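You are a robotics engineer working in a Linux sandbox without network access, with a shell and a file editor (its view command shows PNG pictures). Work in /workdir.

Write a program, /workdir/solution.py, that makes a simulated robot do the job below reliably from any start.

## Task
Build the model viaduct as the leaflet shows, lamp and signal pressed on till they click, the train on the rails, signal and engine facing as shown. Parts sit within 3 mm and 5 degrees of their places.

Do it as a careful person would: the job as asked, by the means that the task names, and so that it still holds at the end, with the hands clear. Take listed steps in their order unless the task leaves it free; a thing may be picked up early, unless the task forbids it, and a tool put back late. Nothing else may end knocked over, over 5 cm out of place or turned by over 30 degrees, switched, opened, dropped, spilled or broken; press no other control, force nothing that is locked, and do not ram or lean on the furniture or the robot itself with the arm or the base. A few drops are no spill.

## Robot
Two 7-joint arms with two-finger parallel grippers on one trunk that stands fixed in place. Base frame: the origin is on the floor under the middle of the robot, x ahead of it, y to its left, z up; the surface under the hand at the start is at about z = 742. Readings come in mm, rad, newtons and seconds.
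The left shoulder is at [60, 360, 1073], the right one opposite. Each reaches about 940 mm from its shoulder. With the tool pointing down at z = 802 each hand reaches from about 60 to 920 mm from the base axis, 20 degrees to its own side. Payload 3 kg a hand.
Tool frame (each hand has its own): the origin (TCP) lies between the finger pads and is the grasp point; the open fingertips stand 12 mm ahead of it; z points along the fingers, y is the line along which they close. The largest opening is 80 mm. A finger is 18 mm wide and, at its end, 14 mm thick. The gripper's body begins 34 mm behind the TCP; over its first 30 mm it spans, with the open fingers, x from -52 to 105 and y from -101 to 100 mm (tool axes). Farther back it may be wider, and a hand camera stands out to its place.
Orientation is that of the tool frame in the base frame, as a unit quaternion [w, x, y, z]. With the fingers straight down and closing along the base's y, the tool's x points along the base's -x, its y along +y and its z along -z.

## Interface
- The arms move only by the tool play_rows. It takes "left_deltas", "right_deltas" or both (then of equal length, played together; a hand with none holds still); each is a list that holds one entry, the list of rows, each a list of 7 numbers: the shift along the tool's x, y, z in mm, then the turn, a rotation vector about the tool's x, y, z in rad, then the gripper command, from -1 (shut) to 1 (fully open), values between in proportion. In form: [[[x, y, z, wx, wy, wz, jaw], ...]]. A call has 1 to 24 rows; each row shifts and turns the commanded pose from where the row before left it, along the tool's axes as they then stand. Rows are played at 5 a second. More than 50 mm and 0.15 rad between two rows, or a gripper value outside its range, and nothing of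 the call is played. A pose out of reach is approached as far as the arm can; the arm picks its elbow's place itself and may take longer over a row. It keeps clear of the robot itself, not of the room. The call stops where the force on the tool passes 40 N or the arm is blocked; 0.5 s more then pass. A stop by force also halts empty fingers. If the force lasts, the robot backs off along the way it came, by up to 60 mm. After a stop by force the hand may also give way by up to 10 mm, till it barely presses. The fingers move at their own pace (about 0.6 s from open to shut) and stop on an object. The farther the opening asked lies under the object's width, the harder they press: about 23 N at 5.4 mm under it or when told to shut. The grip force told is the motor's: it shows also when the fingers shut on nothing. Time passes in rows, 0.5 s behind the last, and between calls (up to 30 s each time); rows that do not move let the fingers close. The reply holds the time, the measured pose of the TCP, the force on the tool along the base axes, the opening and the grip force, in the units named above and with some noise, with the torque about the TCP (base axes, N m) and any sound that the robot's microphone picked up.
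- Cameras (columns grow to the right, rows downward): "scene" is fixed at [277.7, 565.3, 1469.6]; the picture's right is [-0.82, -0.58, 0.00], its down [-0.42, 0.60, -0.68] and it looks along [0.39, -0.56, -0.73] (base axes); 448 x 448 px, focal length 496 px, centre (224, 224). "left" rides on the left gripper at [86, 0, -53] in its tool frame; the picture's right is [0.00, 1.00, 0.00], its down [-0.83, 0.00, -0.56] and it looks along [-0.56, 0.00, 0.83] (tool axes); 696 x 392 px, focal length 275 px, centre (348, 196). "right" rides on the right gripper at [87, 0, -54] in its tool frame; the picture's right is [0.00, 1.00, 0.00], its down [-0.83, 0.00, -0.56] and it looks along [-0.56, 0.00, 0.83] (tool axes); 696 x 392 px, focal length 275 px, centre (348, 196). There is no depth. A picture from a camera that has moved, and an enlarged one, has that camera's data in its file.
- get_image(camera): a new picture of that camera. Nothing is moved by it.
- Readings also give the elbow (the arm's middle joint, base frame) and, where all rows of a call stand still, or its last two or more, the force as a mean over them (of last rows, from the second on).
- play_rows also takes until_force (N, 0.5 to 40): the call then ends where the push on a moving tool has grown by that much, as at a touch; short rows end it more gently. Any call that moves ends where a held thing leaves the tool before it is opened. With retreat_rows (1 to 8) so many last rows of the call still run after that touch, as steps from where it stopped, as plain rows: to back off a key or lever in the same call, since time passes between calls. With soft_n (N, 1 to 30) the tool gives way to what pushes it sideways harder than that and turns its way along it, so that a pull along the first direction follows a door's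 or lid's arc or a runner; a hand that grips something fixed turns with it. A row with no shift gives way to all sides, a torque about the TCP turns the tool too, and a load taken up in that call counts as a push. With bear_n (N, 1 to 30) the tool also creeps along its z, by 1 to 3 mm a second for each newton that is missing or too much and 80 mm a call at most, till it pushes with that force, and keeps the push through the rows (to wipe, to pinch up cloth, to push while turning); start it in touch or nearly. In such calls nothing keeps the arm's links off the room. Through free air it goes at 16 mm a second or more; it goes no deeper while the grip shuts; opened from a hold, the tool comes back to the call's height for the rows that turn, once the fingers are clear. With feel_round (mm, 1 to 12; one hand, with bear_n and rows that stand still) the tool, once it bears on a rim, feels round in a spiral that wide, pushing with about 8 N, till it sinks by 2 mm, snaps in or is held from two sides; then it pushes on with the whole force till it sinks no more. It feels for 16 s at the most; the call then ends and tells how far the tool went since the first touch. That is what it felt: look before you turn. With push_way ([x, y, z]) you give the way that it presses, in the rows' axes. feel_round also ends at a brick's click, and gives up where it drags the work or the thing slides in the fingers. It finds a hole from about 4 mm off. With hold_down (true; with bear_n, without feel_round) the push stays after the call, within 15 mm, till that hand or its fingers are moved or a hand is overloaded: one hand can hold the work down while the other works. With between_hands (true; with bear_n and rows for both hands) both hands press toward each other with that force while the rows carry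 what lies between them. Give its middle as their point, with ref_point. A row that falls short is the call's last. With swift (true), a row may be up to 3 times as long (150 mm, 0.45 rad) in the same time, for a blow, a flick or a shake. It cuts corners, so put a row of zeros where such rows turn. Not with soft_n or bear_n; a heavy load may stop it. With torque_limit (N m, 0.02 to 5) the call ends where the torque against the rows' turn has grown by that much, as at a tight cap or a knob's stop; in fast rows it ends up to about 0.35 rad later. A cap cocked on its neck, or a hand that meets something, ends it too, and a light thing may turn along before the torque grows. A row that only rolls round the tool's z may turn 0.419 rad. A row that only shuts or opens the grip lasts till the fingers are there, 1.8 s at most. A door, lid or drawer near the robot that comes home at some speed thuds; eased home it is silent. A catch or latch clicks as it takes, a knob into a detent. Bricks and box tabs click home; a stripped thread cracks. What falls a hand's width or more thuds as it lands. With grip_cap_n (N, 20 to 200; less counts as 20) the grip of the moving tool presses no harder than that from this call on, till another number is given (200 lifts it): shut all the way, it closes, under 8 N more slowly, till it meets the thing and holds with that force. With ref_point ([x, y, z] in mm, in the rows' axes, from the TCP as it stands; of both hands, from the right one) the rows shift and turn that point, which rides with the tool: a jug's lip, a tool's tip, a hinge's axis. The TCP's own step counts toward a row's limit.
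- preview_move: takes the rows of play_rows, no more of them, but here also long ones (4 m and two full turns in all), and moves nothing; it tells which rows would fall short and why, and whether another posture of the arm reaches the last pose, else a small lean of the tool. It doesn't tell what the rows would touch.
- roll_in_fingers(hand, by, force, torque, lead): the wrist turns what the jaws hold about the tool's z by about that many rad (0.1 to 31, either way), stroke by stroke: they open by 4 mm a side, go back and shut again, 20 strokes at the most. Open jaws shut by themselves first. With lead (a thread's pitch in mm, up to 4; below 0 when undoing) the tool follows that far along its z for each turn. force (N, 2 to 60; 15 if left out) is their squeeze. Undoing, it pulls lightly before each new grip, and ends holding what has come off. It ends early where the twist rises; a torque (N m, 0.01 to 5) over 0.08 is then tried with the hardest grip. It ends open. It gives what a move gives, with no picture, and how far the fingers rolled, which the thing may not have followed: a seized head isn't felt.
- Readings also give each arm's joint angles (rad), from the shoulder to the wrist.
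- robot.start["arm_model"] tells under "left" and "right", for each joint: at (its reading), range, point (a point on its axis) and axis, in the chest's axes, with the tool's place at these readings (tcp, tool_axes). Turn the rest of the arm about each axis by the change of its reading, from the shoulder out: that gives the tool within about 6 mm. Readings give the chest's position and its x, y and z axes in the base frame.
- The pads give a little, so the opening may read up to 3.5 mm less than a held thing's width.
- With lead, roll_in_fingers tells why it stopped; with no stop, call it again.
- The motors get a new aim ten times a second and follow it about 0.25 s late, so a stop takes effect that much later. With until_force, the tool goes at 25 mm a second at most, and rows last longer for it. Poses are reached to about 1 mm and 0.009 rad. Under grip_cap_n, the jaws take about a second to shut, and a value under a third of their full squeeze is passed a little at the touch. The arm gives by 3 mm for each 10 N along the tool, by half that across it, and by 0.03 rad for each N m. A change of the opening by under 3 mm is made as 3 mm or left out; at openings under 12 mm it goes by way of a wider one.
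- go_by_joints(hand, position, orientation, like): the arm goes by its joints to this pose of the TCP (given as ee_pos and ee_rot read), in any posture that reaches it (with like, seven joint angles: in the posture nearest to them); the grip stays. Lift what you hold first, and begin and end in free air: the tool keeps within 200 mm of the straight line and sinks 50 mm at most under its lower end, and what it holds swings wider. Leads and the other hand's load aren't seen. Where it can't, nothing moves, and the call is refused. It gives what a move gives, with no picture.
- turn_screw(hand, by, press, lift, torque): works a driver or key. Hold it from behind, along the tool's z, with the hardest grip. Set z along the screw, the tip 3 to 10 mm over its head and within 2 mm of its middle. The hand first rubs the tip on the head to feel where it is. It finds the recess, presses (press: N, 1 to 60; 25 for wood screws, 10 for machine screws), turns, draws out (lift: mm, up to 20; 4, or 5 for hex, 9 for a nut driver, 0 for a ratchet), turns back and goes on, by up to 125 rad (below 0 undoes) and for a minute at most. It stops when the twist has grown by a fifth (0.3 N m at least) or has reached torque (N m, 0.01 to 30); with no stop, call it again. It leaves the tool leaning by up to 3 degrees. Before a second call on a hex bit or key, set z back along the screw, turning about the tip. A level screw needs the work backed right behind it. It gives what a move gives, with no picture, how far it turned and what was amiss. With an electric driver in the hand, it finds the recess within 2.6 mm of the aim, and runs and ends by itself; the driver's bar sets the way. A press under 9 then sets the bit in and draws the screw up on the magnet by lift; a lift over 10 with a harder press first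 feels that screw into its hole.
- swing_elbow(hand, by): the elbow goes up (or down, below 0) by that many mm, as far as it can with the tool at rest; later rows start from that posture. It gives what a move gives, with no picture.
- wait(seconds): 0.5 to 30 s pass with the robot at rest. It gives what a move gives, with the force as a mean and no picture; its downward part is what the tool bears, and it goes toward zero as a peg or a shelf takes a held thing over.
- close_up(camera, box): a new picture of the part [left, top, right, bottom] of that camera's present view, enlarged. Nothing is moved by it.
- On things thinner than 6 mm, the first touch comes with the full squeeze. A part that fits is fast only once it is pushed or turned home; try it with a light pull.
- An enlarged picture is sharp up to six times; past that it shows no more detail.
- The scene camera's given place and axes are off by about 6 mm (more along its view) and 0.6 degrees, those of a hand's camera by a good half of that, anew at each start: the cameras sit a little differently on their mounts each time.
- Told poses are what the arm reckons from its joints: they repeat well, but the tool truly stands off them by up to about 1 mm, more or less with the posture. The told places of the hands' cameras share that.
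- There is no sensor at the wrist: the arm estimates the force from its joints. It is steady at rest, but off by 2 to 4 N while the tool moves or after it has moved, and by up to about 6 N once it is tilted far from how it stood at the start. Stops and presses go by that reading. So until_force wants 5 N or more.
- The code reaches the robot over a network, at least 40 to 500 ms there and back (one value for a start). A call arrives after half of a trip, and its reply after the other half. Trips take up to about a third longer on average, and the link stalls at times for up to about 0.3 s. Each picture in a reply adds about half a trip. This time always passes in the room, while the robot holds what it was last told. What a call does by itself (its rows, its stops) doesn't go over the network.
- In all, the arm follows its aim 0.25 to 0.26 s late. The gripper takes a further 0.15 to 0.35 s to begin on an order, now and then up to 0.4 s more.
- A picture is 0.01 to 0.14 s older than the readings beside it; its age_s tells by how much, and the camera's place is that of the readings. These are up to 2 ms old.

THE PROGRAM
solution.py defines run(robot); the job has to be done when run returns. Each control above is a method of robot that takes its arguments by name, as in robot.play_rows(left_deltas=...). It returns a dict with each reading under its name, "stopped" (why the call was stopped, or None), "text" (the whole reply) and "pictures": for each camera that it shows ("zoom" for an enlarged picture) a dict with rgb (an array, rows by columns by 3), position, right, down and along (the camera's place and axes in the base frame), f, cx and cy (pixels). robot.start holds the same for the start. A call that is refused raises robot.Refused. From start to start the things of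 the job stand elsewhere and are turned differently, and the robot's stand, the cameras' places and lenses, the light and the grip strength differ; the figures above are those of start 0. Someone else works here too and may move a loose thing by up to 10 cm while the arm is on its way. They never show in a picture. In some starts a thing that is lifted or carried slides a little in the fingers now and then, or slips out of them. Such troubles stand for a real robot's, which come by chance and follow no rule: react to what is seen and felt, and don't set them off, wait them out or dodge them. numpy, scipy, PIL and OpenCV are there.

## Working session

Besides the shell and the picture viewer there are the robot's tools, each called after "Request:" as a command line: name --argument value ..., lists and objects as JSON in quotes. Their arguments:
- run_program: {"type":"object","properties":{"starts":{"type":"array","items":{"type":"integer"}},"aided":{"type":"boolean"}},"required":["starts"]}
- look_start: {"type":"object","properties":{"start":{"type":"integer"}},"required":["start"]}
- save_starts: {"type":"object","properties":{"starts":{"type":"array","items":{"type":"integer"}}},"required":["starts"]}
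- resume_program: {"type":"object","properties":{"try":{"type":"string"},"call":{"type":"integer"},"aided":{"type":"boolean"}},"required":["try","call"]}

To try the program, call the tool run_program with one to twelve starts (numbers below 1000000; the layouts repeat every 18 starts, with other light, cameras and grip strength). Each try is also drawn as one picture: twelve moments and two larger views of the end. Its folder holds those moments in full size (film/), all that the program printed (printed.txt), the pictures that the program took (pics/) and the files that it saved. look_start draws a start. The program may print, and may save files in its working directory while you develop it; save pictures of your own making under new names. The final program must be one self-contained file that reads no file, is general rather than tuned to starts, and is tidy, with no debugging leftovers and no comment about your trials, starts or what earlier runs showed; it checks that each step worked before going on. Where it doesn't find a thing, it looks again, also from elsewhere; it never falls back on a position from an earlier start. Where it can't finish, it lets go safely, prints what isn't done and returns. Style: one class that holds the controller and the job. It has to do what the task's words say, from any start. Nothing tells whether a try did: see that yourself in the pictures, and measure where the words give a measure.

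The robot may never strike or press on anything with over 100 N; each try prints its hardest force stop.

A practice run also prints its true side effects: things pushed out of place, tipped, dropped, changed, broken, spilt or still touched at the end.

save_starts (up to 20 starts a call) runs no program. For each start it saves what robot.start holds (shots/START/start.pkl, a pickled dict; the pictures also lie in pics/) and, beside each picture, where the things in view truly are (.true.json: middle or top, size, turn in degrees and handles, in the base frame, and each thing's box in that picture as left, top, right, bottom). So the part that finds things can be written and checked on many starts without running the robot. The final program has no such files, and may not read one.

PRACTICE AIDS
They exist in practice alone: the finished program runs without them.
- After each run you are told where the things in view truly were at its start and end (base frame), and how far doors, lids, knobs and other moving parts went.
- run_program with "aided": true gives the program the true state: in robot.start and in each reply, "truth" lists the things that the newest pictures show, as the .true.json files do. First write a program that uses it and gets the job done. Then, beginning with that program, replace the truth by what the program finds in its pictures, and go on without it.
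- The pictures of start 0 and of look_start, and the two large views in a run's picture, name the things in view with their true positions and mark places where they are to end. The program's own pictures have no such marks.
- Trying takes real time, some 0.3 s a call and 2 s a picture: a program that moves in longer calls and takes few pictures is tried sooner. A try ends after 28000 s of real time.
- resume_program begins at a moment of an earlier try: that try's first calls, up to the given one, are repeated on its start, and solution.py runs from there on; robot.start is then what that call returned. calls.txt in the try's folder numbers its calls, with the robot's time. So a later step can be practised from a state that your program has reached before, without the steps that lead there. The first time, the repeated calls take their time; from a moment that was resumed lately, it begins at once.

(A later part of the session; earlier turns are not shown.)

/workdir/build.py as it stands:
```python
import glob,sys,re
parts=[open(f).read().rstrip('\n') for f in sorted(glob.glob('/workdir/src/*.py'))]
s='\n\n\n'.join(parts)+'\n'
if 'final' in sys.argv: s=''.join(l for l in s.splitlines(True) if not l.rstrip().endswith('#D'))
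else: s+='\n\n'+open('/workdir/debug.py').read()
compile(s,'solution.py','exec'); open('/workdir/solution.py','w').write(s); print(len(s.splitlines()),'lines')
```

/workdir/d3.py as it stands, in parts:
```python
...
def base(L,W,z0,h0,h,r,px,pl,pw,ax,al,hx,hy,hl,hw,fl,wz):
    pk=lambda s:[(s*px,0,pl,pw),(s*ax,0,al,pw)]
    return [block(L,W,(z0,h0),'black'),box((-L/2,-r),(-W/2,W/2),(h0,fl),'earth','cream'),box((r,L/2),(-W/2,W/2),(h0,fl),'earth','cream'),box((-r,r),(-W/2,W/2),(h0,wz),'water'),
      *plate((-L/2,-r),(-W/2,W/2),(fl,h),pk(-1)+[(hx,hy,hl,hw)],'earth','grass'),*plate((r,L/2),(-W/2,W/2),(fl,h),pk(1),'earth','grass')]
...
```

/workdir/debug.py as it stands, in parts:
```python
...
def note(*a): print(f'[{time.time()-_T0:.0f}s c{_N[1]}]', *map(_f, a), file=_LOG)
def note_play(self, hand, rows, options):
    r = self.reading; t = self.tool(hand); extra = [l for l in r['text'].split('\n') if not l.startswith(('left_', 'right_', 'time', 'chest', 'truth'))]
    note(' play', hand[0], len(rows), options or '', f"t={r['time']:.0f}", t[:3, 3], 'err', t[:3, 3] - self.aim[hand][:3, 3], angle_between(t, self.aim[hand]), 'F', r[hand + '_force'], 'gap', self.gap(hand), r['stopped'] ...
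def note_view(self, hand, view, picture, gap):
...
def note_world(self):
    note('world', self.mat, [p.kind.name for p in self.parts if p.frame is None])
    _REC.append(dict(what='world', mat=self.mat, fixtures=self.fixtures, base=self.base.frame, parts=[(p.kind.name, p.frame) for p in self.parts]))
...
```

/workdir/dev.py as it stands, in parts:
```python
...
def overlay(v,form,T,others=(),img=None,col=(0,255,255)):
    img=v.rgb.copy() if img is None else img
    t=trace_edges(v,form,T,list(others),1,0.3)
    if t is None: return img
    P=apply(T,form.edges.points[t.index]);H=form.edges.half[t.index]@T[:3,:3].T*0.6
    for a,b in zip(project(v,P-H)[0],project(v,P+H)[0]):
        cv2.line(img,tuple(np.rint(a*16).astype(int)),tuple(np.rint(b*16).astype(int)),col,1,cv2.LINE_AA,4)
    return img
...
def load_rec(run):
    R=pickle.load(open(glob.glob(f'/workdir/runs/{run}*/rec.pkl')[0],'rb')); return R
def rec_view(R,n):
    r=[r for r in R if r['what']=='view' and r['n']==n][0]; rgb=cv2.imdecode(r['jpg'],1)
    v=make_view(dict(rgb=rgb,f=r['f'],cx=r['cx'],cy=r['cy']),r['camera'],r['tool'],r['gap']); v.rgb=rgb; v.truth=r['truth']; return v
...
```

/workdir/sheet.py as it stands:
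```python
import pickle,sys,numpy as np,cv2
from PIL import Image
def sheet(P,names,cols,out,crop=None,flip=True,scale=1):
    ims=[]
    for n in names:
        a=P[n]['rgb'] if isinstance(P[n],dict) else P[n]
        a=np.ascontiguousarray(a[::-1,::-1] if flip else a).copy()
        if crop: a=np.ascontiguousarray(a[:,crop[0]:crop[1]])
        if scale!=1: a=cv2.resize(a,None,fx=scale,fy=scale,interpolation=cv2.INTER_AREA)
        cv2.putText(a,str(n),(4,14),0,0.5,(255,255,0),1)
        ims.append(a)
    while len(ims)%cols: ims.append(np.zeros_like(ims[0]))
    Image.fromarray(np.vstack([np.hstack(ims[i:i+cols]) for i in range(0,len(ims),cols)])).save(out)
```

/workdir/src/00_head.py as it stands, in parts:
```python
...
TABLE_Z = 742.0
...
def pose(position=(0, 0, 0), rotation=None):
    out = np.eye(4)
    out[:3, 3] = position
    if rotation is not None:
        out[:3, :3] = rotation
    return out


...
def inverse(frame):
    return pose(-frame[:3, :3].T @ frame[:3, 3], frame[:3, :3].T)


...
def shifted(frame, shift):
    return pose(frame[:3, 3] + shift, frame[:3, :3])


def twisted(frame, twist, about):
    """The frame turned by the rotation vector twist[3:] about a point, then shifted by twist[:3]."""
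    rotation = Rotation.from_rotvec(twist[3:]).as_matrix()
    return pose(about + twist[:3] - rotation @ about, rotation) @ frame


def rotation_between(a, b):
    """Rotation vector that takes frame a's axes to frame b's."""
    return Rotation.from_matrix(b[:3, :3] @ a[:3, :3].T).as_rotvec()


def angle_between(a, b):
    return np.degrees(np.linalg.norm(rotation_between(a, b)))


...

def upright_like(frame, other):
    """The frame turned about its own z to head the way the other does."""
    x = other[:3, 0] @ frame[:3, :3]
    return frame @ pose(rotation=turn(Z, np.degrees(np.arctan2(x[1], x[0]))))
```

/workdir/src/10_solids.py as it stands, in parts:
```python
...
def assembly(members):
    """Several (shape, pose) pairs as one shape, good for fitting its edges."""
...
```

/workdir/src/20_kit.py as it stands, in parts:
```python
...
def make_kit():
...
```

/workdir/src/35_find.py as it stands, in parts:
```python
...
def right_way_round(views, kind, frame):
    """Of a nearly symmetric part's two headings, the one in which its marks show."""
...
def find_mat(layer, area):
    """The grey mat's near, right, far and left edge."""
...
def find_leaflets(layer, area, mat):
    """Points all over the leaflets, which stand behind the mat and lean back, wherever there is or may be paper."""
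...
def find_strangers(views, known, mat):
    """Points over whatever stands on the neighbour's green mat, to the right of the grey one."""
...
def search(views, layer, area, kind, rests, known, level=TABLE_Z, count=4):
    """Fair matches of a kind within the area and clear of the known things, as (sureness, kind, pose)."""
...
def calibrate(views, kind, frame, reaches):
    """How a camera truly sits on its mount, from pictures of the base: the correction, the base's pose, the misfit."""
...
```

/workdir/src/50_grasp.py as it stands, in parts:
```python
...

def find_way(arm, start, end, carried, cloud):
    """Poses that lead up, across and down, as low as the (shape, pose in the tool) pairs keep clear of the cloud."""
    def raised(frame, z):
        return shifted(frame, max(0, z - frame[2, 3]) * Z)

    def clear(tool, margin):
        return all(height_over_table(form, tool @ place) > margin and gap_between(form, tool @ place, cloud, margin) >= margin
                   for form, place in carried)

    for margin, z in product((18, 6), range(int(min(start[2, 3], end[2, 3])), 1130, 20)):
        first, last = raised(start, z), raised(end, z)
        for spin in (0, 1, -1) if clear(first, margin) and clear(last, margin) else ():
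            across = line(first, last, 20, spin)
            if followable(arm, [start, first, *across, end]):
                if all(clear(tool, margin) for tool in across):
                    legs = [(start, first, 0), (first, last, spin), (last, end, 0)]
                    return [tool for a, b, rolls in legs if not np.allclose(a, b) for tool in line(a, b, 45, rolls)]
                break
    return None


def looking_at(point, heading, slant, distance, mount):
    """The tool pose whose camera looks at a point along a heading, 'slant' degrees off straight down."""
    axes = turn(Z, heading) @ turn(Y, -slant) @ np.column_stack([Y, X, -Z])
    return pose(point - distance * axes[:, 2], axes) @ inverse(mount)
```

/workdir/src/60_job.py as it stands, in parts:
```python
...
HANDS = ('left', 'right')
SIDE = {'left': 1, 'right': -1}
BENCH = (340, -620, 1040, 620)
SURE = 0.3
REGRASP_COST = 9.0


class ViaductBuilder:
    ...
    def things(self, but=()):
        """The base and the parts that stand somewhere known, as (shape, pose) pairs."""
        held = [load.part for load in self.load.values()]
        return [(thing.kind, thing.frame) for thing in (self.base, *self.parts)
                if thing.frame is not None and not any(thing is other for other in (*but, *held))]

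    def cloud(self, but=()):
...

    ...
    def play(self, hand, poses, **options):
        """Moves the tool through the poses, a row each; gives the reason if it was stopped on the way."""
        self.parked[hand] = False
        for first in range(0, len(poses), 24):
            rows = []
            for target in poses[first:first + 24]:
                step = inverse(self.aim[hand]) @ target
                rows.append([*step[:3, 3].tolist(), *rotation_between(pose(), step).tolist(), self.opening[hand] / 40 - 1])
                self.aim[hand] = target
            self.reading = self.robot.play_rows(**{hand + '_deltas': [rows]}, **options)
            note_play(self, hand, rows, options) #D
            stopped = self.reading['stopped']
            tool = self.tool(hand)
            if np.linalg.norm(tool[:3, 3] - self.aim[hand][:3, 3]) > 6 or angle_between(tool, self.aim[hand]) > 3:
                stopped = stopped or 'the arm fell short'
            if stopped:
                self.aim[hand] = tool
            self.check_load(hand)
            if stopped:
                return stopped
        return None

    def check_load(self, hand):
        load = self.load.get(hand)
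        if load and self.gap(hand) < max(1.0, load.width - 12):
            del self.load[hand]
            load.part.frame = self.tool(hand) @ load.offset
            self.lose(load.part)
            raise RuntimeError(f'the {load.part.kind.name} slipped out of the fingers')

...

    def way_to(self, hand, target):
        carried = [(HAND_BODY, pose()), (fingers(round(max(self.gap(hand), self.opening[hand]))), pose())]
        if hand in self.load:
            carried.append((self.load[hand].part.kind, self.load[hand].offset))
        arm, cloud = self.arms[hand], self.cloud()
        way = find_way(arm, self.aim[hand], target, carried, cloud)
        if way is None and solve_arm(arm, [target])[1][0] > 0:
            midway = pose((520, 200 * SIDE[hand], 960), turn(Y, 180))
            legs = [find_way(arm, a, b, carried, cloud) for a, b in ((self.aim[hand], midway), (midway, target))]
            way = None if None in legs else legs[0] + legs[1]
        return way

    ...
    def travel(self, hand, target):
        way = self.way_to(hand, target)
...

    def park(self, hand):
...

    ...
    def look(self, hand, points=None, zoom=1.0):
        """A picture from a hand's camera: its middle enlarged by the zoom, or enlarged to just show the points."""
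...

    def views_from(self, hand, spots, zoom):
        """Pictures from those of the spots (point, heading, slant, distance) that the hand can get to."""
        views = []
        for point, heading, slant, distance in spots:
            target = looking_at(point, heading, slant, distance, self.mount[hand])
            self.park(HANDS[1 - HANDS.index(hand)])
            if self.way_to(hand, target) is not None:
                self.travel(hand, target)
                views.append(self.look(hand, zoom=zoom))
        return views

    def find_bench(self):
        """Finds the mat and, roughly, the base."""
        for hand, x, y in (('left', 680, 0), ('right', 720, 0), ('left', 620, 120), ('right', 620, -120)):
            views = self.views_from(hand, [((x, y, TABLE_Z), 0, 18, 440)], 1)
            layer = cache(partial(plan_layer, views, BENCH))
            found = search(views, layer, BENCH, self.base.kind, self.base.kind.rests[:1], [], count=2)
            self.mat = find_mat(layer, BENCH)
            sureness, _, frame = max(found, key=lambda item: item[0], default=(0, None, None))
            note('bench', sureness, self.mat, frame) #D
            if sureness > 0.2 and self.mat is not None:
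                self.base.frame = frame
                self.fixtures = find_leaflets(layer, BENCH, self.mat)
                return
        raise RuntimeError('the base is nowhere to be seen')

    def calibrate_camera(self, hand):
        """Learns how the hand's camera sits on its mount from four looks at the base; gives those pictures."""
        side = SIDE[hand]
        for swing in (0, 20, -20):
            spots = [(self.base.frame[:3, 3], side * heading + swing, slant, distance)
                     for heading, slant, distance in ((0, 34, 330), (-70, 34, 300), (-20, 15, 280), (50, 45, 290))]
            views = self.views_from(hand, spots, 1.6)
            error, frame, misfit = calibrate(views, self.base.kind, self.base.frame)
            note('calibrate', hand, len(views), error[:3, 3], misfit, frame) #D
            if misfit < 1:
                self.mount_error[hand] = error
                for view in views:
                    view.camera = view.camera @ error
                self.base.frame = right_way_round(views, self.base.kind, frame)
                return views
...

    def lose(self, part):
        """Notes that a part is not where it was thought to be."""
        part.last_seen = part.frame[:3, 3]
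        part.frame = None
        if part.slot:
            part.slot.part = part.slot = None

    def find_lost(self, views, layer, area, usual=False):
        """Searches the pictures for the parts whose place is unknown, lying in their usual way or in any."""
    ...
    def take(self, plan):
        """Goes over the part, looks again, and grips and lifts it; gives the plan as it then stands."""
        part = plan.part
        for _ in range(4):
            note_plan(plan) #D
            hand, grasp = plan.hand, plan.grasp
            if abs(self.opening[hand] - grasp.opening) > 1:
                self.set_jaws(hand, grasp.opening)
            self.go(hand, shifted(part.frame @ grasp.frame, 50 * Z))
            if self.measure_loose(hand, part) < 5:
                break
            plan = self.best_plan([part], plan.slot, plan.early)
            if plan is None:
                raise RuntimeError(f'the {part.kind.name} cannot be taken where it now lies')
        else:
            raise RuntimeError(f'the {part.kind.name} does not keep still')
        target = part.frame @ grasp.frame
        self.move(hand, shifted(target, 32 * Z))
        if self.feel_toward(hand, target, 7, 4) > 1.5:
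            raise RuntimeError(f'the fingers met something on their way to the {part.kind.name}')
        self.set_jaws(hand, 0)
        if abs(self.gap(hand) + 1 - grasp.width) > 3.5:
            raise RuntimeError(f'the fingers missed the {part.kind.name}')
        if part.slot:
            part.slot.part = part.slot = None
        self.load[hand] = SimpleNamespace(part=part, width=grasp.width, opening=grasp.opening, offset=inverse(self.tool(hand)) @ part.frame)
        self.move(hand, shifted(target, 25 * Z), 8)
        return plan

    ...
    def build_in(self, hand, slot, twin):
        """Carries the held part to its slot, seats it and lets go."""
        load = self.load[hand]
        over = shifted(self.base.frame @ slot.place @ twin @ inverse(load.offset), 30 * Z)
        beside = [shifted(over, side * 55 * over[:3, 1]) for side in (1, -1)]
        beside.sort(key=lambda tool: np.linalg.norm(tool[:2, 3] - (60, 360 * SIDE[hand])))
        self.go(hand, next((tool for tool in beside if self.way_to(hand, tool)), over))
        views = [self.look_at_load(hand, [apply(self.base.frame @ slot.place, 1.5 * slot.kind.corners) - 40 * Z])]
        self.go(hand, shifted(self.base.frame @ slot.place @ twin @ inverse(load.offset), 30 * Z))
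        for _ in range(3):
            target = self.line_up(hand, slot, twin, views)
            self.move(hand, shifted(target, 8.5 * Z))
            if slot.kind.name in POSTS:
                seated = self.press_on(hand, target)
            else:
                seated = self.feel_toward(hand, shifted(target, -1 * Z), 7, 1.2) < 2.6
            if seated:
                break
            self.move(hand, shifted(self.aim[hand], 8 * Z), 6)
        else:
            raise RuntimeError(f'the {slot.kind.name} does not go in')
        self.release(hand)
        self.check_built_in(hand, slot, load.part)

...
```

```bash
cd /workdir; python - <<'E'
import re
p='src/50_grasp.py'; s=open(p).read()
s=s.replace('''def find_way(arm, start, end, carried, cloud):
    """Poses that lead up, across and down, as low as the (shape, pose in the tool) pairs keep clear of the cloud."""
''','''def find_way(arm, start, end, carried, cloud, room):
    """Poses that lead up, across and down, as low as the (shape, pose in the tool) pairs keep clear of the cloud.

    On the way down they have to keep 'room' mm from it.
    """
''')
s=s.replace('''    for margin, z in product((18, 6), range(''','''    if not all(clear(shifted(end, rise * Z), room) for rise in range(0, 100, 12)):
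        return None
    for margin, z in product((18, 6), range(''')
open(p,'w').write(s)
p='src/60_job.py'; s=open(p).read()
s=s.replace("def way_to(self, hand, target):","def way_to(self, hand, target, room=0.3):")
s=s.replace("find_way(arm, self.aim[hand], target, carried, cloud)","find_way(arm, self.aim[hand], target, carried, cloud, room)")
s=s.replace("find_way(arm, a, b, carried, cloud)","find_way(arm, a, b, carried, cloud, room)")
a=s.index("    def views_from"); b=s.index("    def lose(self")
s=s[:a]+'''    def views_from(self, hand, spots, zoom):
        """Pictures from those of the spots (point, heading, slant, distance) that the hand can get to, or nearly."""
        self.park(HANDS[1 - HANDS.index(hand)])
        views = []
        for point, heading, slant, distance in spots:
            targets = (looking_at(point, heading + swing, slant, distance, self.mount[hand]) for swing in (0, 30, -30, 60, -60))
            target = next((target for target in targets if self.way_to(hand, target, 15)), None)
            if target is not None:
                self.travel(hand, target)
                views.append(self.look(hand, zoom=zoom))
        return views

    def find_bench(self):
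        """Finds the mat and, roughly, the base."""
        for hand, x, y in (('left', 680, 0), ('right', 720, 0), ('left', 620, 120), ('right', 620, -120)):
            views = self.views_from(hand, [((x, y, TABLE_Z), 0, 18, 440)], 1)
            layer = cache(partial(plan_layer, views, BENCH))
            found = search(views, layer, BENCH, self.base.kind, self.base.kind.rests[:1], [], count=2)
            sureness, _, frame = max(found, key=lambda item: item[0], default=(0, None, None))
            note('bench', sureness, frame) #D
            if sureness > 0.2:
                self.base.frame = frame
                self.mat = find_mat(layer, BENCH)
                self.fixtures = find_leaflets(layer, BENCH, self.mat)
                return
        raise RuntimeError('the base is nowhere to be seen')

    def sweep(self, hand, swing=0):
        """Pictures from above of the hand's half of the mat, in a near and a far row."""
        near, right, far, left = self.mat
        ys = (right + left) / 2 + SIDE[hand] * np.array([0.04, 0.25, 0.46]) * (left - right)
        spots = [((near + 55, y, TABLE_Z), swing, 14, 400) for y in ys]
        spots += [((far - 70, y, TABLE_Z), swing + 180, 5, 420) for y in ys[::-1]]
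        return self.views_from(hand, spots, 1.7)

    def calibrate_camera(self, hand):
        """Learns from looks at the base how the hand's camera sits on its mount; gives the slanted and the upright ones."""
        for swing in (0, 20, -20):
            spots = [(self.base.frame[:3, 3], SIDE[hand] * heading + swing, slant, distance)
                     for heading, slant, distance in ((0, 34, 330), (-70, 34, 300), (-20, 15, 280), (50, 45, 290))]
            slanted, above = self.views_from(hand, spots, 1.6), self.sweep(hand, swing)
            error, frame, misfit = calibrate(slanted + above, self.base.kind, self.base.frame, (14, 7, 3))
            note('calibrate', hand, len(slanted), len(above), error[:3, 3], misfit, frame) #D
            if misfit < 1.6:
                self.mount_error[hand] = error
                for view in slanted + above:
                    view.camera = view.camera @ error
                self.base.frame = right_way_round(slanted, self.base.kind, frame)
                return slanted, above
            self.find_bench()
        raise RuntimeError('the base cannot be measured')

    def survey(self):
        self.find_bench()
        slanted, above = (left + right for left, right in zip(*map(self.calibrate_camera, HANDS)))
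        layer = cache(partial(plan_layer, above, BENCH))
        self.mat = find_mat(layer, BENCH)
        leaflets = find_leaflets(layer, BENCH, self.mat)
        self.fixtures = leaflets
        self.find_lost(above + slanted, layer, BENCH, usual=True)
        self.find_lost(above + slanted, layer, BENCH)
        self.fixtures = np.vstack([leaflets, find_strangers(above, self.things(), self.mat)])
        note_world(self) #D

'''+s[b:]
s=s.replace("if self.way_to(hand, tool)), over))","if self.way_to(hand, tool, 10)), over))")
open(p,'w').write(s)
p='debug.py'; s=open(p).read()
s=s.replace("if not l.startswith(('left_', 'right_', 'time', 'chest', 'truth'))]","if l.strip() and 'joints allow' not in l and not l.startswith(('left_', 'right_', 'time', 'chest', 'truth'))]")
open(p,'w').write(s)
E
python build.py
```

```text
1664 lines
```

Request:
run_program --starts '[0]' --aided true

```text
start 0: the program ran to its end; ended at 195 s after 86 calls; force stops 0; side effects: via end1 is still touched; picture: runs/009_start0/film.png
truly, at the start (base frame, mm): scenic river base middle [643.0, -15.0, 750.0], turned -90.0 degrees; tall brick abutment middle [797.0, 299.0, 789.0], turned 100.0 degrees; brick pier middle [609.0, 278.0, 771.0], turned -57.0 degrees; long brick parapet middle [586.0, -254.0, 751.0], turned -73.0 degrees; tall brick abutment middle [744.0, 169.0, 789.0], turned 107.0 degrees; brick pier middle [754.0, 53.0, 771.0], turned -85.0 degrees; long brick parapet middle [750.0, -282.0, 751.0], turned -3.0 degrees; brick arch middle [463.0, 289.0, 762.0], turned 89.0 degrees; brick arch middle [462.0, 199.0, 761.0], turned 165.0 degrees; brick arch middle [663.0, 199.0, 762.0], turned 60.0 degrees; viaduct deck middle [528.0,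 -16.0, 753.0], turned -95.0 degrees; railway track middle [486.0, -277.0, 748.0], turned -108.0 degrees; model steam engine middle [751.0, -131.0, 762.0], turned -152.0 degrees; model coal wagon middle [741.0, -65.0, 756.0], turned -110.0 degrees; model lineside hut middle [585.0, 182.0, 757.0], turned 4.0 degrees; model lamp post middle [708.0, -238.0, 748.0], turned 172.0 degrees
truly, at the end (base frame, mm): scenic river base middle [643.0, -15.0, 750.0], turned -90.0 degrees; tall brick abutment middle [797.0, 299.0, 789.0], turned 100.0 degrees; brick pier middle [609.0, 278.0, 771.0], turned -57.0 degrees; long brick parapet middle [586.0, -254.0, 751.0], turned -73.0 degrees; tall brick abutment middle [644.0, 40.0, 826.0], turned 90.0 degrees; brick pier middle [754.0, 53.0, 771.0], turned -85.0 degrees; long brick parapet middle [750.0, -282.0, 751.0], turned -3.0 degrees; brick arch middle [463.0, 289.0, 762.0], turned 89.0 degrees; brick arch middle [462.0, 199.0, 761.0], turned 165.0 degrees; brick arch middle [663.0, 199.0, 762.0], turned 60.0 degrees; viaduct deck middle [380.0, -30.0, 751.0], turned -90.0 degrees; railway track middle [486.0, -277.0, 748.0], turned -108.0 degrees; model steam engine middle [751.0, -131.0, 762.0], turned -152.0 degrees; model coal wagon middle [377.0, -238.0, 754.0], turned -60.0 degrees; model lineside hut middle [585.0, 182.0, 757.0], turned 4.0 degrees; model lamp post middle [708.0, -238.0, 748.0], turned 172.0 degrees
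CRASH ^^^^^^^^^
  File "solution.py", line 1513, in look_at_load
    self.measure_load(hand, view)
    ~~~~~~~~~~~~~~~~~^^^^^^^^^^^^
  File "solution.py", line 1359, in measure_load
    raise RuntimeError(f'the {kind.name} has shifted in the fingers')
RuntimeError: the abutment has shifted in the fingers
```

```bash
cd /workdir; cut -c1-230 runs/009_start0/log.txt | grep -v '^  ' | awk '!/ play / || NR>30'
```

```text
[8s c3] bench 0.60 <640.6,-15.7,740.7 yaw-90.0 tilt0.3>
[27s c24] calibrate left 4 6 [ 0.3  0.9 -8.5] 0.61 <642.9,-15.6,742.0 yaw-90.0 tilt0.0>
[47s c47] calibrate right 4 6 [-0.1  2.1  1.8] 0.86 <644.5,-15.6,742.0 yaw-90.0 tilt0.0>
[57s c47] found arch 0.79 <464.5,288.0,741.2 yaw89.2 tilt4.5>
[57s c47] found arch 0.73 <462.5,198.4,740.3 yaw-15.0 tilt2.1>
[60s c47] found deck 0.71 <528.6,-16.3,741.5 yaw-95.2 tilt0.4>
[60s c47] found arch 0.66 <664.6,198.1,741.3 yaw59.8 tilt0.2>
[61s c47] found track 0.64 <487.9,-277.9,740.2 yaw71.5 tilt0.5>
[76s c47] found parapet 0.85 <751.6,-282.6,741.2 yaw-3.2 tilt0.6>
[77s c47] found parapet 0.84 <588.4,-254.5,740.9 yaw106.6 tilt1.5>
[77s c47] found abutment 0.80 <797.0,299.3,740.7 yaw99.9 tilt0.3>
[77s c47] found signal 0.73 <779.8,-349.6,749.7 yaw-93.1 tilt95.5>
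[77s c47] found abutment 0.73 <745.0,169.9,741.3 yaw107.1 tilt0.3>
[77s c47] found pier 0.70 <609.3,277.5,741.4 yaw-57.2 tilt0.3>
[77s c47] found lamp 0.69 <733.5,-241.9,749.3 yaw-8.7 tilt94.1>
[77s c47] found hut 0.68 <584.9,181.7,742.0 yaw4.3 tilt0.9>
[77s c47] found pier 0.57 <754.2,51.9,741.9 yaw95.2 tilt0.8>
[78s c47] found engine 0.56 <751.5,-130.9,741.7 yaw-152.9 tilt1.1>
[78s c47] found wagon 0.47 <743.3,-65.9,741.4 yaw69.4 tilt0.8>
[78s c47] world [ 469. -395.  799.  365.] []
[80s c47] PLAN deck left cost 9.27 w 58.20 lean 0 0 from <528.6,-16.3,741.5 yaw-95.2 tilt0.4> to <379.0,-30.0,740.0 yaw-90.0 tilt0.0>
[92s c48]  play l 1  t=112 [ 379.3  478.6 1061.3] err [-0.7 -1.4  1.3] 0.43 F [0.9, -3.7, -0.5] gap 67.00  
[95s c49]  play r 24  t=118 [ 495.8 -325.9 1063.2] err [-0.8  0.7 -0.9] 0.32 F [-0.7, 1.5, -0.1] gap 80.00  
[96s c50]  play r 13  t=121 [ 378.8 -478.7 1059. ] err [-1.2  1.3 -1. ] 0.20 F [0.1, 0.6, 1.4] gap 80.00  
[98s c51]  play l 15  t=125 [530.    1.  806.4] err [-0.1 -0.7 -0.1] 0.37 F [-0.2, -1.9, 1.2] gap 67.00  
[99s c52] loose v21 deck 0.79 <528.3,-16.5,741.2 yaw-95.2 tilt0.1> d [-0.2 -0.2 -0.3] [ 0.   0.4 -0. ]
[100s c53]  play l 1  t=126 [530.    1.3 788.3] err [ 0.  -0.2  0.1] 0.16 F [-1.1, -1.6, 1.5] gap 67.00  
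[101s c54]  play l 11 {'until_force': 7} t=129 [530.4   1.  755.4] err [ 0.4 -0.5 -0.8] 0.16 F [0.4, -2.7, 1.9] gap 67.00  
[103s c55]  play l 1  t=130 [530.4   1.  755.4] err [ 0.4 -0.5 -0.8] 0.16 F [-0.1, -2.0, 2.9] gap 57.70  
[105s c56]  play l 6  t=132 [530.6   1.1 781.1] err [ 0.6 -0.4 -0.1] 0.21 F [0.0, 0.0, -2.0] gap 57.70  
[108s c57]  play l 8  t=134 [379.1 -13.4 779.2] err [-0.4 -1.   0. ] 0.35 F [1.5, -0.3, -0.1] gap 57.70  
[108s c58] load v22 deck 0.53 <379.5,-30.6,764.3 yaw-90.1 tilt0.4> d [ 0.3  0.  -0.5] [ 0.1 -0.1 -0.2]
[109s c59]  play l 1  t=136 [379.  -12.9 762.3] err [-0.1 -0.4 -0.4] 0.21 F [0.4, -1.6, -0.5] gap 57.70  
[112s c60]  play l 9 {'until_force': 5} t=138 [378.9 -13.4 753.7] err [-0.2 -0.9  0. ] 0.06 F [-0.6, -0.9, 1.9] gap 57.70 stopped in row 9 (left hand): the force on the tool changed by as much as was asked; the commanded pose now 
[113s c61]  play l 1  t=140 [378.9 -13.4 753.7] err [0. 0. 0.] 0.00 F [-0.7, -0.8, 1.6] gap 66.70  
[114s c62]  play l 6  t=141 [379.1 -13.3 799.1] err [0.2 0.1 0.4] 0.00 F [0.0, -1.8, -0.1] gap 66.70  
[122s c62] PLAN wagon right cost 12.20 w 43.60 lean 14 15 from <743.3,-65.9,741.4 yaw69.4 tilt0.8> to <379.0,-240.0,740.0 yaw120.0 tilt0.0>
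[126s c63]  play r 1  t=150 [ 378.7 -478.6 1059.1] err [-1.3  1.4 -0.9] 0.11 F [-0.7, 0.7, 0.4] gap 53.00  
[128s c64]  play l 15  t=154 [ 379.8  480.1 1060.3] err [-0.2  0.1  0.3] 0.50 F [1.0, -2.1, 0.9] gap 66.70  
[130s c65]  play r 16  t=158 [744.1 -65.2 817. ] err [-1.1  1.2 -0.3] 0.08 F [-0.3, 0.2, 0.6] gap 53.00  
[130s c66] loose v23 wagon 0.86 <741.6,-65.6,743.3 yaw69.9 tilt0.6> d [-1.5  0.1  2. ] [1.  0.8 0.5]
[131s c67]  play r 1  t=159 [743.9 -65.5 801.7] err [0.1 1.  0.5] 0.27 F [1.8, 0.9, -1.2] gap 53.00  
[132s c68]  play r 11 {'until_force': 7} t=162 [743.3 -65.5 768.6] err [-0.5  1.  -0.6] 0.16 F [-2.1, 0.2, 0.4] gap 53.00  
[134s c69]  play r 1  t=163 [743.3 -65.5 768.6] err [-0.5  1.  -0.6] 0.16 F [-2.2, 0.6, 0.2] gap 43.40  
[135s c70]  play r 6  t=165 [743.5 -65.3 794. ] err [-0.3  1.2 -0.2] 0.16 F [-0.9, 0.9, -2.0] gap 43.40  
[139s c71]  play r 13  t=168 [ 379.3 -237.2  789.6] err [-0.5  1.5 -0.7] 0.42 F [0.3, 0.0, 1.0] gap 43.40  
[140s c72] load v24 wagon 0.63 <378.8,-238.7,763.5 yaw119.8 tilt0.8> d [-0.2  0.4 -0.7] [ 0.4 -0.8  0. ]
[141s c73]  play r 1  t=169 [ 379.4 -236.8  772.9] err [-0.8  2.3 -1.1] 0.43 F [-0.4, 0.4, 0.5] gap 43.40  
[142s c74]  play r 9 {'until_force': 5} t=171 [ 379.5 -237.4  766.4] err [-0.7  1.7  1.4] 0.43 F [-1.3, 0.4, 0.5] gap 43.40 stopped in row 9 (right hand): the force on the tool changed by as much as was asked; the commanded pose n
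[143s c75]  play r 1  t=173 [ 379.6 -237.5  766.4] err [ 0.1 -0.1  0. ] 0.00 F [-1.2, 0.4, 0.8] gap 53.60  
[144s c76]  play r 6  t=174 [ 379.8 -238.   811.2] err [ 0.2 -0.5 -0.2] 0.00 F [-1.3, 2.4, -0.1] gap 53.60  
[146s c76] PLAN abutment left cost 0.10 w 13 lean 0 0 from <745.0,169.9,741.3 yaw107.1 tilt0.3> to slot
[147s c77]  play l 1  t=178 [ 379.7  480.1 1060.1] err [-0.3  0.1  0.1] 0.47 F [1.7, -0.7, 1.0] gap 21.70  
[148s c78]  play r 10  t=181 [ 381.4 -480.5 1059.9] err [ 1.4 -0.5 -0.1] 0.20 F [-0.1, 1.1, 0.4] gap 53.60  
[150s c79]  play l 14  t=185 [742.4 177.9 873.5] err [-0.7  3.1 -2.8] 0.52 F [0.6, -1.4, 0.2] gap 21.70  
[150s c80] loose v25 abutment 0.87 <744.2,169.4,740.9 yaw107.0 tilt0.3> d [-0.9 -0.4 -0.4] [-0.1 -0.1 -0.1]
[151s c81]  play l 1  t=187 [741.4 177.2 854.7] err [-0.8  2.7 -3.2] 0.36 F [-0.4, -0.9, 1.4] gap 21.70  
[152s c82]  play l 11 {'until_force': 7} t=190 [741.5 176.5 822.8] err [-0.7  2.  -3.1] 0.36 F [-0.5, -1.0, 1.2] gap 21.70  
[153s c83]  play l 1  t=191 [741.4 176.5 822.7] err [-0.8  2.  -3.2] 0.36 F [-0.6, -0.8, 1.2] gap 13.00  
[155s c84]  play l 6  t=193 [741.5 176.5 846.9] err [-0.7  2.  -4. ] 0.36 F [1.2, -1.2, -0.5] gap 13.00  
[158s c85]  play l 8  t=195 [644.   45.3 859.7] err [-0.6  1.3 -3.2] 0.42 F [1.0, -1.7, -0.2] gap 13.00  
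[158s c86] load v26 abutment 0.27 <649.6,38.8,770.1 yaw90.1 tilt1.1> d [ 6.3  0.5 -7.5] [ 0.6  0.4 -0.1]
[158s c86] Traceback (most recent call last):
RuntimeError: the abutment has shifted in the fingers
```

```bash
cd /workdir; grep -m1 'commanded pose now' runs/009_start0/log.txt; cat > showfit.py <<'E'
from dev import *
K=make_kit(); R=load_rec(sys.argv[1]); ims={}
for n in map(int,sys.argv[2:]):
    v=rec_view(R,n); img=v.rgb.copy()
    for r in R:
        if r['n' if 'n' in r else 'what']==n and r['what']!='view':
            form=assembly([(K[m],p) for m,p in r['members']]) if r['name']=='asm' else K[r['name']]
            bl=[(K[b],p) for b,p in r['blockers'] if b!=r['name']]
            if os.environ.get('PRIOR'): img=overlay(v,form,r['prior'],bl,img,(255,0,255))
            img=overlay(v,form,r['frame'],bl,img,(0,255,255) if r['name']!='asm' else (255,255,0))
    ims[f'{n}']=img
    if os.environ.get('RAW'): ims[f'{n} raw']=v.rgb
sheet(ims,list(ims),min(2,len(ims)),'v/fit.png')
E
export OMP_NUM_THREADS=1; RAW=1 PRIOR=1 python showfit.py 009_start0 26 24
```

```text
[112s c60]  play l 9 {'until_force': 5} t=138 [378.9 -13.4 753.7] err [-0.2 -0.9  0. ] 0.06 F [-0.6, -0.9, 1.9] gap 57.70 stopped in row 9 (left hand): the force on the tool changed by as much as was asked; the commanded pose now lies on the row's line, as far along as the tool got stopped in row 9 (left hand): the force on the tool changed by as much as was asked; the commanded pose now lies on the row's line, as far along as the tool got
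```

View /workdir/v/fit.png

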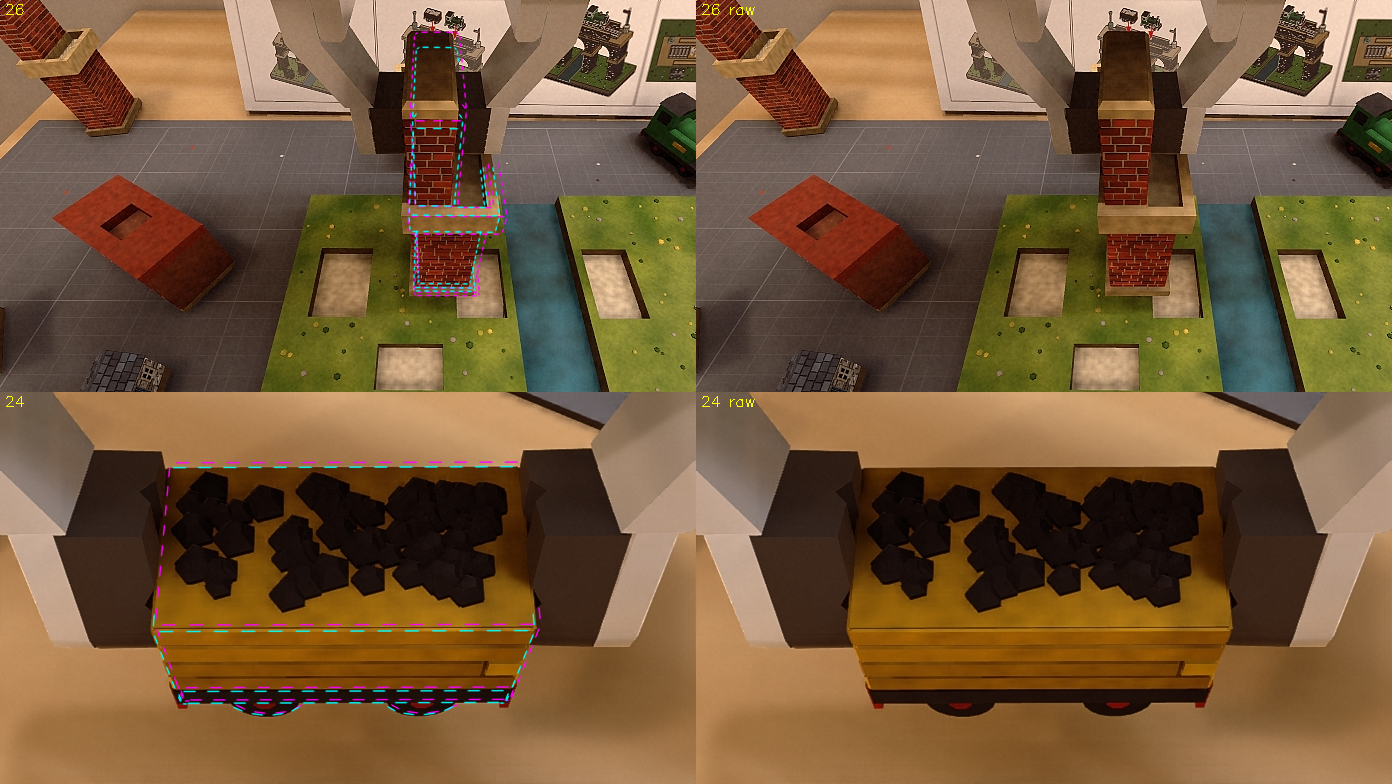

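```bash
cd /workdir; python - <<'E'
p='src/00_head.py'; s=open(p).read()
s=s.replace('''def angle_between(a, b):''','''def twist_between(a, b):
    """Shift and rotation vector that take frame a to frame b."""
    return np.r_[b[:3, 3] - a[:3, 3], rotation_between(a, b)]


def angle_between(a, b):''')
s=s.replace('''1e-9)




def upright''','''1e-9)


def upright''')
s=s.rstrip('\n')+'''


def nearest_on_way(poses, frame):
    """The pose on the way through the poses that is nearest to the frame."""
    weight = np.repeat([1.0, 30.0], 3)
    candidates = []
    for a, b in zip(poses, poses[1:]):
        row, done = twist_between(a, b) * weight, twist_between(a, frame) * weight
        part = row * np.clip(row @ done / max(row @ row, 1e-9), 0, 1)
        candidates.append((np.linalg.norm(done - part), twisted(a, part / weight, a[:3, 3])))
    return min(candidates, key=lambda item: item[0])[1]
'''
open(p,'w').write(s)
p='src/60_job.py'; s=open(p).read()
a=s.index("        for first in range(0, len(poses), 24):"); b=s.index("    def check_load")
s=s[:a]+'''        for first in range(0, len(poses), 24):
            way = [self.aim[hand], *poses[first:first + 24]]
            rows = [[*twist_between(pose(), inverse(a) @ b).tolist(), self.opening[hand] / 40 - 1] for a, b in zip(way, way[1:])]
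            self.reading = self.robot.play_rows(**{hand + '_deltas': [rows]}, **options)
            stopped, tool = self.reading['stopped'], self.tool(hand)
            self.aim[hand] = aim = nearest_on_way(way, tool) if stopped else way[-1]
            note_play(self, hand, rows, options) #D
            miss = twist_between(aim, tool)
            if not options and np.linalg.norm(self.reading[hand + '_force']) < 6:
                self.aim[hand] = twisted(aim, miss - miss.clip(-PLAY, PLAY), aim[:3, 3])
            if not stopped and (np.abs(miss) > 5 * PLAY).any():
                stopped = 'the arm fell short'
            self.check_load(hand)
            if stopped:
                return stopped
        return None

'''+s[b:]
s=s.replace("REGRASP_COST = 9.0\n","REGRASP_COST = 9.0\nPLAY = np.repeat([1.5, 0.01], 3)\n")
s=s.replace('''        self.load[hand] = SimpleNamespace(part=part, width=grasp.width, opening=grasp.opening, offset=inverse(self.tool(hand)) @ part.frame)
''','''        off_centre = twist_between(pose(), inverse(self.tool(hand)) @ target) * (1, 0, 1, 0, 1, 0)
        self.load[hand] = SimpleNamespace(part=part, width=grasp.width, opening=grasp.opening,
                                          offset=twisted(inverse(grasp.frame), off_centre, np.zeros(3)))
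''')
open(p,'w').write(s)
p='debug.py'; s=open(p).read()
s=s.replace("r['stopped'] or '', ' | '.join(extra)[:300])","(r['stopped'] or '')[:70], ' | '.join(l for l in extra if l not in (r['stopped'] or ''))[:300])")
open(p,'w').write(s)
E
python build.py; cat > lg.sh <<'E'
#!/bin/bash
# lg.sh run [from-call] [to-call]
awk -v a=${2:-0} -v b=${3:-99999} '{ if (match($0,/ c[0-9]+\]/)) c=substr($0,RSTART+2,RLENGTH-3)+0; if (c>=a && c<=b) print }' /workdir/runs/$1*/log.txt | grep -v '^    ' | sed -E "s/\{'until_force': ([0-9.]+)\}/UF\1/; s/stopped in row ([0-9]+) \((left|right) hand\)/STOP\1/; s/: the force on the tool changed.*as[a-z ]*//; s/^\[[0-9]+s /[/; s/ +/ /g" | cut -c1-${W:-200}
E
chmod +x lg.sh
```

```text
1679 lines
```

Request:
run_program --starts '[0]' --aided true

```text
start 0: the program ran to its end; ended at 225 s after 104 calls; force stops 0; side effects: via end1 is still touched; picture: runs/010_start0/film.png
truly, at the start (base frame, mm): scenic river base middle [643.0, -15.0, 750.0], turned -90.0 degrees; tall brick abutment middle [797.0, 299.0, 789.0], turned 100.0 degrees; brick pier middle [609.0, 278.0, 771.0], turned -57.0 degrees; long brick parapet middle [586.0, -254.0, 751.0], turned -73.0 degrees; tall brick abutment middle [744.0, 169.0, 789.0], turned 107.0 degrees; brick pier middle [754.0, 53.0, 771.0], turned -85.0 degrees; long brick parapet middle [750.0, -282.0, 751.0], turned -3.0 degrees; brick arch middle [463.0, 289.0, 762.0], turned 89.0 degrees; brick arch middle [462.0, 199.0, 761.0], turned 165.0 degrees; brick arch middle [663.0, 199.0, 762.0], turned 60.0 degrees; viaduct deck middle [528.0, -16.0, 753.0], turned -95.0 degrees; railway track middle [486.0, -277.0, 748.0], turned -108.0 degrees; model steam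 engine middle [751.0, -131.0, 762.0], turned -152.0 degrees; model coal wagon middle [741.0, -65.0, 756.0], turned -110.0 degrees; model lineside hut middle [585.0, 182.0, 757.0], turned 4.0 degrees; model lamp post middle [708.0, -238.0, 748.0], turned 172.0 degrees
truly, at the end (base frame, mm): scenic river base middle [643.0, -15.0, 750.0], turned -90.0 degrees; tall brick abutment middle [643.0, 91.0, 799.0], turned 90.0 degrees; brick pier middle [609.0, 278.0, 771.0], turned -57.0 degrees; long brick parapet middle [586.0, -254.0, 751.0], turned -73.0 degrees; tall brick abutment middle [644.0, -68.0, 830.0], turned -90.0 degrees; brick pier middle [754.0, 53.0, 771.0], turned -85.0 degrees; long brick parapet middle [750.0, -282.0, 751.0], turned -3.0 degrees; brick arch middle [463.0, 289.0, 762.0], turned 89.0 degrees; brick arch middle [462.0, 199.0, 761.0], turned 165.0 degrees; brick arch middle [663.0, 199.0, 762.0], turned 60.0 degrees; viaduct deck middle [379.0, -31.0, 751.0], turned -90.0 degrees; railway track middle [486.0, -277.0, 748.0], turned -108.0 degrees; model steam engine middle [751.0, -131.0, 762.0], turned -152.0 degrees; model coal wagon middle [377.0, -240.0, 754.0], turned -60.0 degrees; model lineside hut middle [585.0, 182.0, 757.0], turned 4.0 degrees; model lamp post middle [708.0, -238.0, 748.0], turned 172.0 degrees
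CRASH ^^^^^^^^^
  File "solution.py", line 1528, in look_at_load
    self.measure_load(hand, view)
    ~~~~~~~~~~~~~~~~~^^^^^^^^^^^^
  File "solution.py", line 1372, in measure_load
    raise RuntimeError(f'the {kind.name} has shifted in the fingers')
RuntimeError: the abutment has shifted in the fingers
```

```bash
cd /workdir; ./lg.sh 010 76; export OMP_NUM_THREADS=1; RAW=1 PRIOR=1 python showfit.py 010_start0 27 30
```

```text
[c76] play r 6 t=174 [ 378.2 -239.1 810.3] err [-1.1 0.1 -0.5] 0.11 F [-0.3, 0.1, 0.4] gap 53.60 
[c76] PLAN abutment left cost 0.10 w 13 lean 0 0 from <797.1,299.0,740.8 yaw100.1 tilt0.2> to slot
[c77] play l 1 t=178 [ 379.1 478.8 1060.5] err [-0.9 -1.2 0.5] 0.26 F [0.9, -1.1, 1.8] gap 21.40 
[c78] play r 10 t=181 [ 378.6 -479.1 1060.2] err [-1.4 0.9 0.2] 0.41 F [1.1, 0.6, -1.4] gap 53.60 
[c79] play l 13 t=184 [794.9 302.7 875.8] err [-1.5 -1.5 0. ] 0.22 F [0.8, -2.4, 0.2] gap 21.40 
[c80] loose v25 abutment 0.71 <797.5,298.9,741.1 yaw100.1 tilt0.0> d [ 0.2 -0.1 0.3] [-0.1 -0.2 -0.1]
[c81] play l 1 t=185 [795.3 302.9 859.1] err [-1.2 -1.3 1. ] 0.37 F [0.5, -2.9, 1.1] gap 21.40 
[c82] play l 11 UF7 t=188 [795. 302.7 825.7] err [-1.5 -1.5 -0.4] 0.37 F [-0.8, -1.5, 0.8] gap 21.40 
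[c83] play l 1 t=189 [794.9 302.7 825.6] err [-1.6 -1.5 -0.5] 0.37 F [-1.1, -1.3, 0.8] gap 13.00 
[c84] play l 6 t=191 [795. 302.9 851. ] err [-1.5 -1.3 -0.1] 0.37 F [0.9, -0.9, -1.6] gap 13.00 
[c85] play l 18 t=195 [642.4 40.8 866.5] err [-0.4 -1.1 0.8] 0.34 F [0.9, -2.5, 0.2] gap 13.00 
[c86] load v26 abutment 0.41 <644.3,35.3,782.7 yaw90.2 tilt0.5> d [-0.1 0.1 0.5] [ 0.3 -0.7 0.1]
[c87] play l 4 t=197 [642.5 95.4 866.3] err [-0.9 -1.6 1.1] 0.24 F [0.2, -1.2, 0.3] gap 13.00 
[c87] site v26 asm 0.99 <642.8,-15.6,742.0 yaw-90.0 tilt0.1> d [ 0. -0. 0.] [-0. 0. -0.]
[c88] play l 1 t=198 [641.3 95.7 857.7] err [-0.5 -1.2 0.5] 0.21 F [0.6, -1.7, 0.2] gap 13.00 
[c89] play l 4 t=199 [641.2 95.6 847.3] err [-0.6 -1.3 1.1] 0.21 F [-0.2, -1.0, 0.7] gap 13.00 
[c90] load v27 abutment 0.42 <641.6,90.0,762.6 yaw90.0 tilt0.8> d [-0. -0.1 -0.5] [-0.1 0.7 -0.1]
[c90] site v27 asm 0.99 <642.8,-15.6,741.9 yaw-90.0 tilt0.1> d [-0. -0. -0.] [0. 0. 0.]
[c90] miss 1.45
[c91] play l 1 t=200 [641.3 97. 844.2] err [-0.7 -1.3 1. ] 0.34 F [0.3, -1.3, 1.0] gap 13.00 
[c92] play l 10 UF7 t=203 [641.6 96.9 835.6] err [-0.4 -1.4 1.9] 0.29 F [-1.5, -1.2, 4.0] gap 13.00 
[c93] play l 1 t=204 [641.5 97. 834. ] err [-0.5 -1.3 0.3] 0.29 F [-1.2, -1.5, 1.3] gap 22.00 
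[c94] play l 6 t=206 [640.6 96.3 879.3] err [-0.9 -0.7 0.3] 0.00 F [-0.4, -1.5, 0.5] gap 22.00 
[c95] site v28 asm 0.99 <643.1,-15.7,742.0 yaw-90.0 tilt0.1> d [ 0. -0. -0.] [ 0. -0. -0.]
[c95] built miss=1.0 v28 abutment 0.54 <644.1,91.0,751.0 yaw90.0 tilt0.6> d [ 0.4 -0.3 -0.3] [-0. -0.6 0.1]
[c95] PLAN abutment left cost 0.12 w 13 lean 1 0 from <745.4,169.9,741.6 yaw106.6 tilt1.0> to slot
[c96] play l 5 t=210 [741. 173.1 876.8] err [-1.7 -1.1 0.1] 0.30 F [0.2, -1.2, 0.7] gap 22.00 
[c97] loose v29 abutment 0.84 <744.3,169.5,741.0 yaw107.0 tilt0.3> d [-0.6 -0.1 -0.6] [-0.5 0.5 0.4]
[c98] play l 1 t=210 [741.4 173.3 858.5] err [-0.9 -1.2 0.5] 0.17 F [0.7, -2.1, 0.7] gap 22.00 
[c99] play l 11 UF7 t=213 [741.4 173.5 825.4] err [-0.9 -1. -0.6] 0.17 F [1.3, -2.1, 1.6] gap 22.00 
[c100] play l 1 t=214 [741.4 173.5 825.3] err [-0.9 -1. -0.7] 0.17 F [1.2, -1.9, 1.4] gap 13.00 
[c101] play l 6 t=216 [741.7 173.5 851.5] err [-0.6 -1. 0.5] 0.17 F [1.0, -0.7, 0.2] gap 13.00 
[c102] play l 24 t=222 [675. 4.1 951.1] err [-0. -0.4 0.1] 0.53 F [-0.5, -1.5, -0.1] gap 13.00 
[c103] play l 13 t=225 [643.6 -74.9 866.2] err [-0.7 -1.8 0.7] 0.38 F [-0.2, -1.4, 1.1] gap 13.00 
[c104] load v30 abutment 0.28 <643.6,-70.2,781.8 yaw-90.1 tilt0.4> d [0.3 0. 0.1] [-0.1 -0.1 -0. ]
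[c104] Traceback (most recent call last):
 File "solution.py", line 1673, in run
 File "solution.py", line 1634, in run
 File "solution.py", line 1628, in run
 File "solution.py", line 1621, in advance
 File "solution.py", line 1574, in build_in
 File "solution.py", line 1528, in look_at_load
 File "solution.py", line 1372, in measure_load
RuntimeError: the abutment has shifted in the fingers
```

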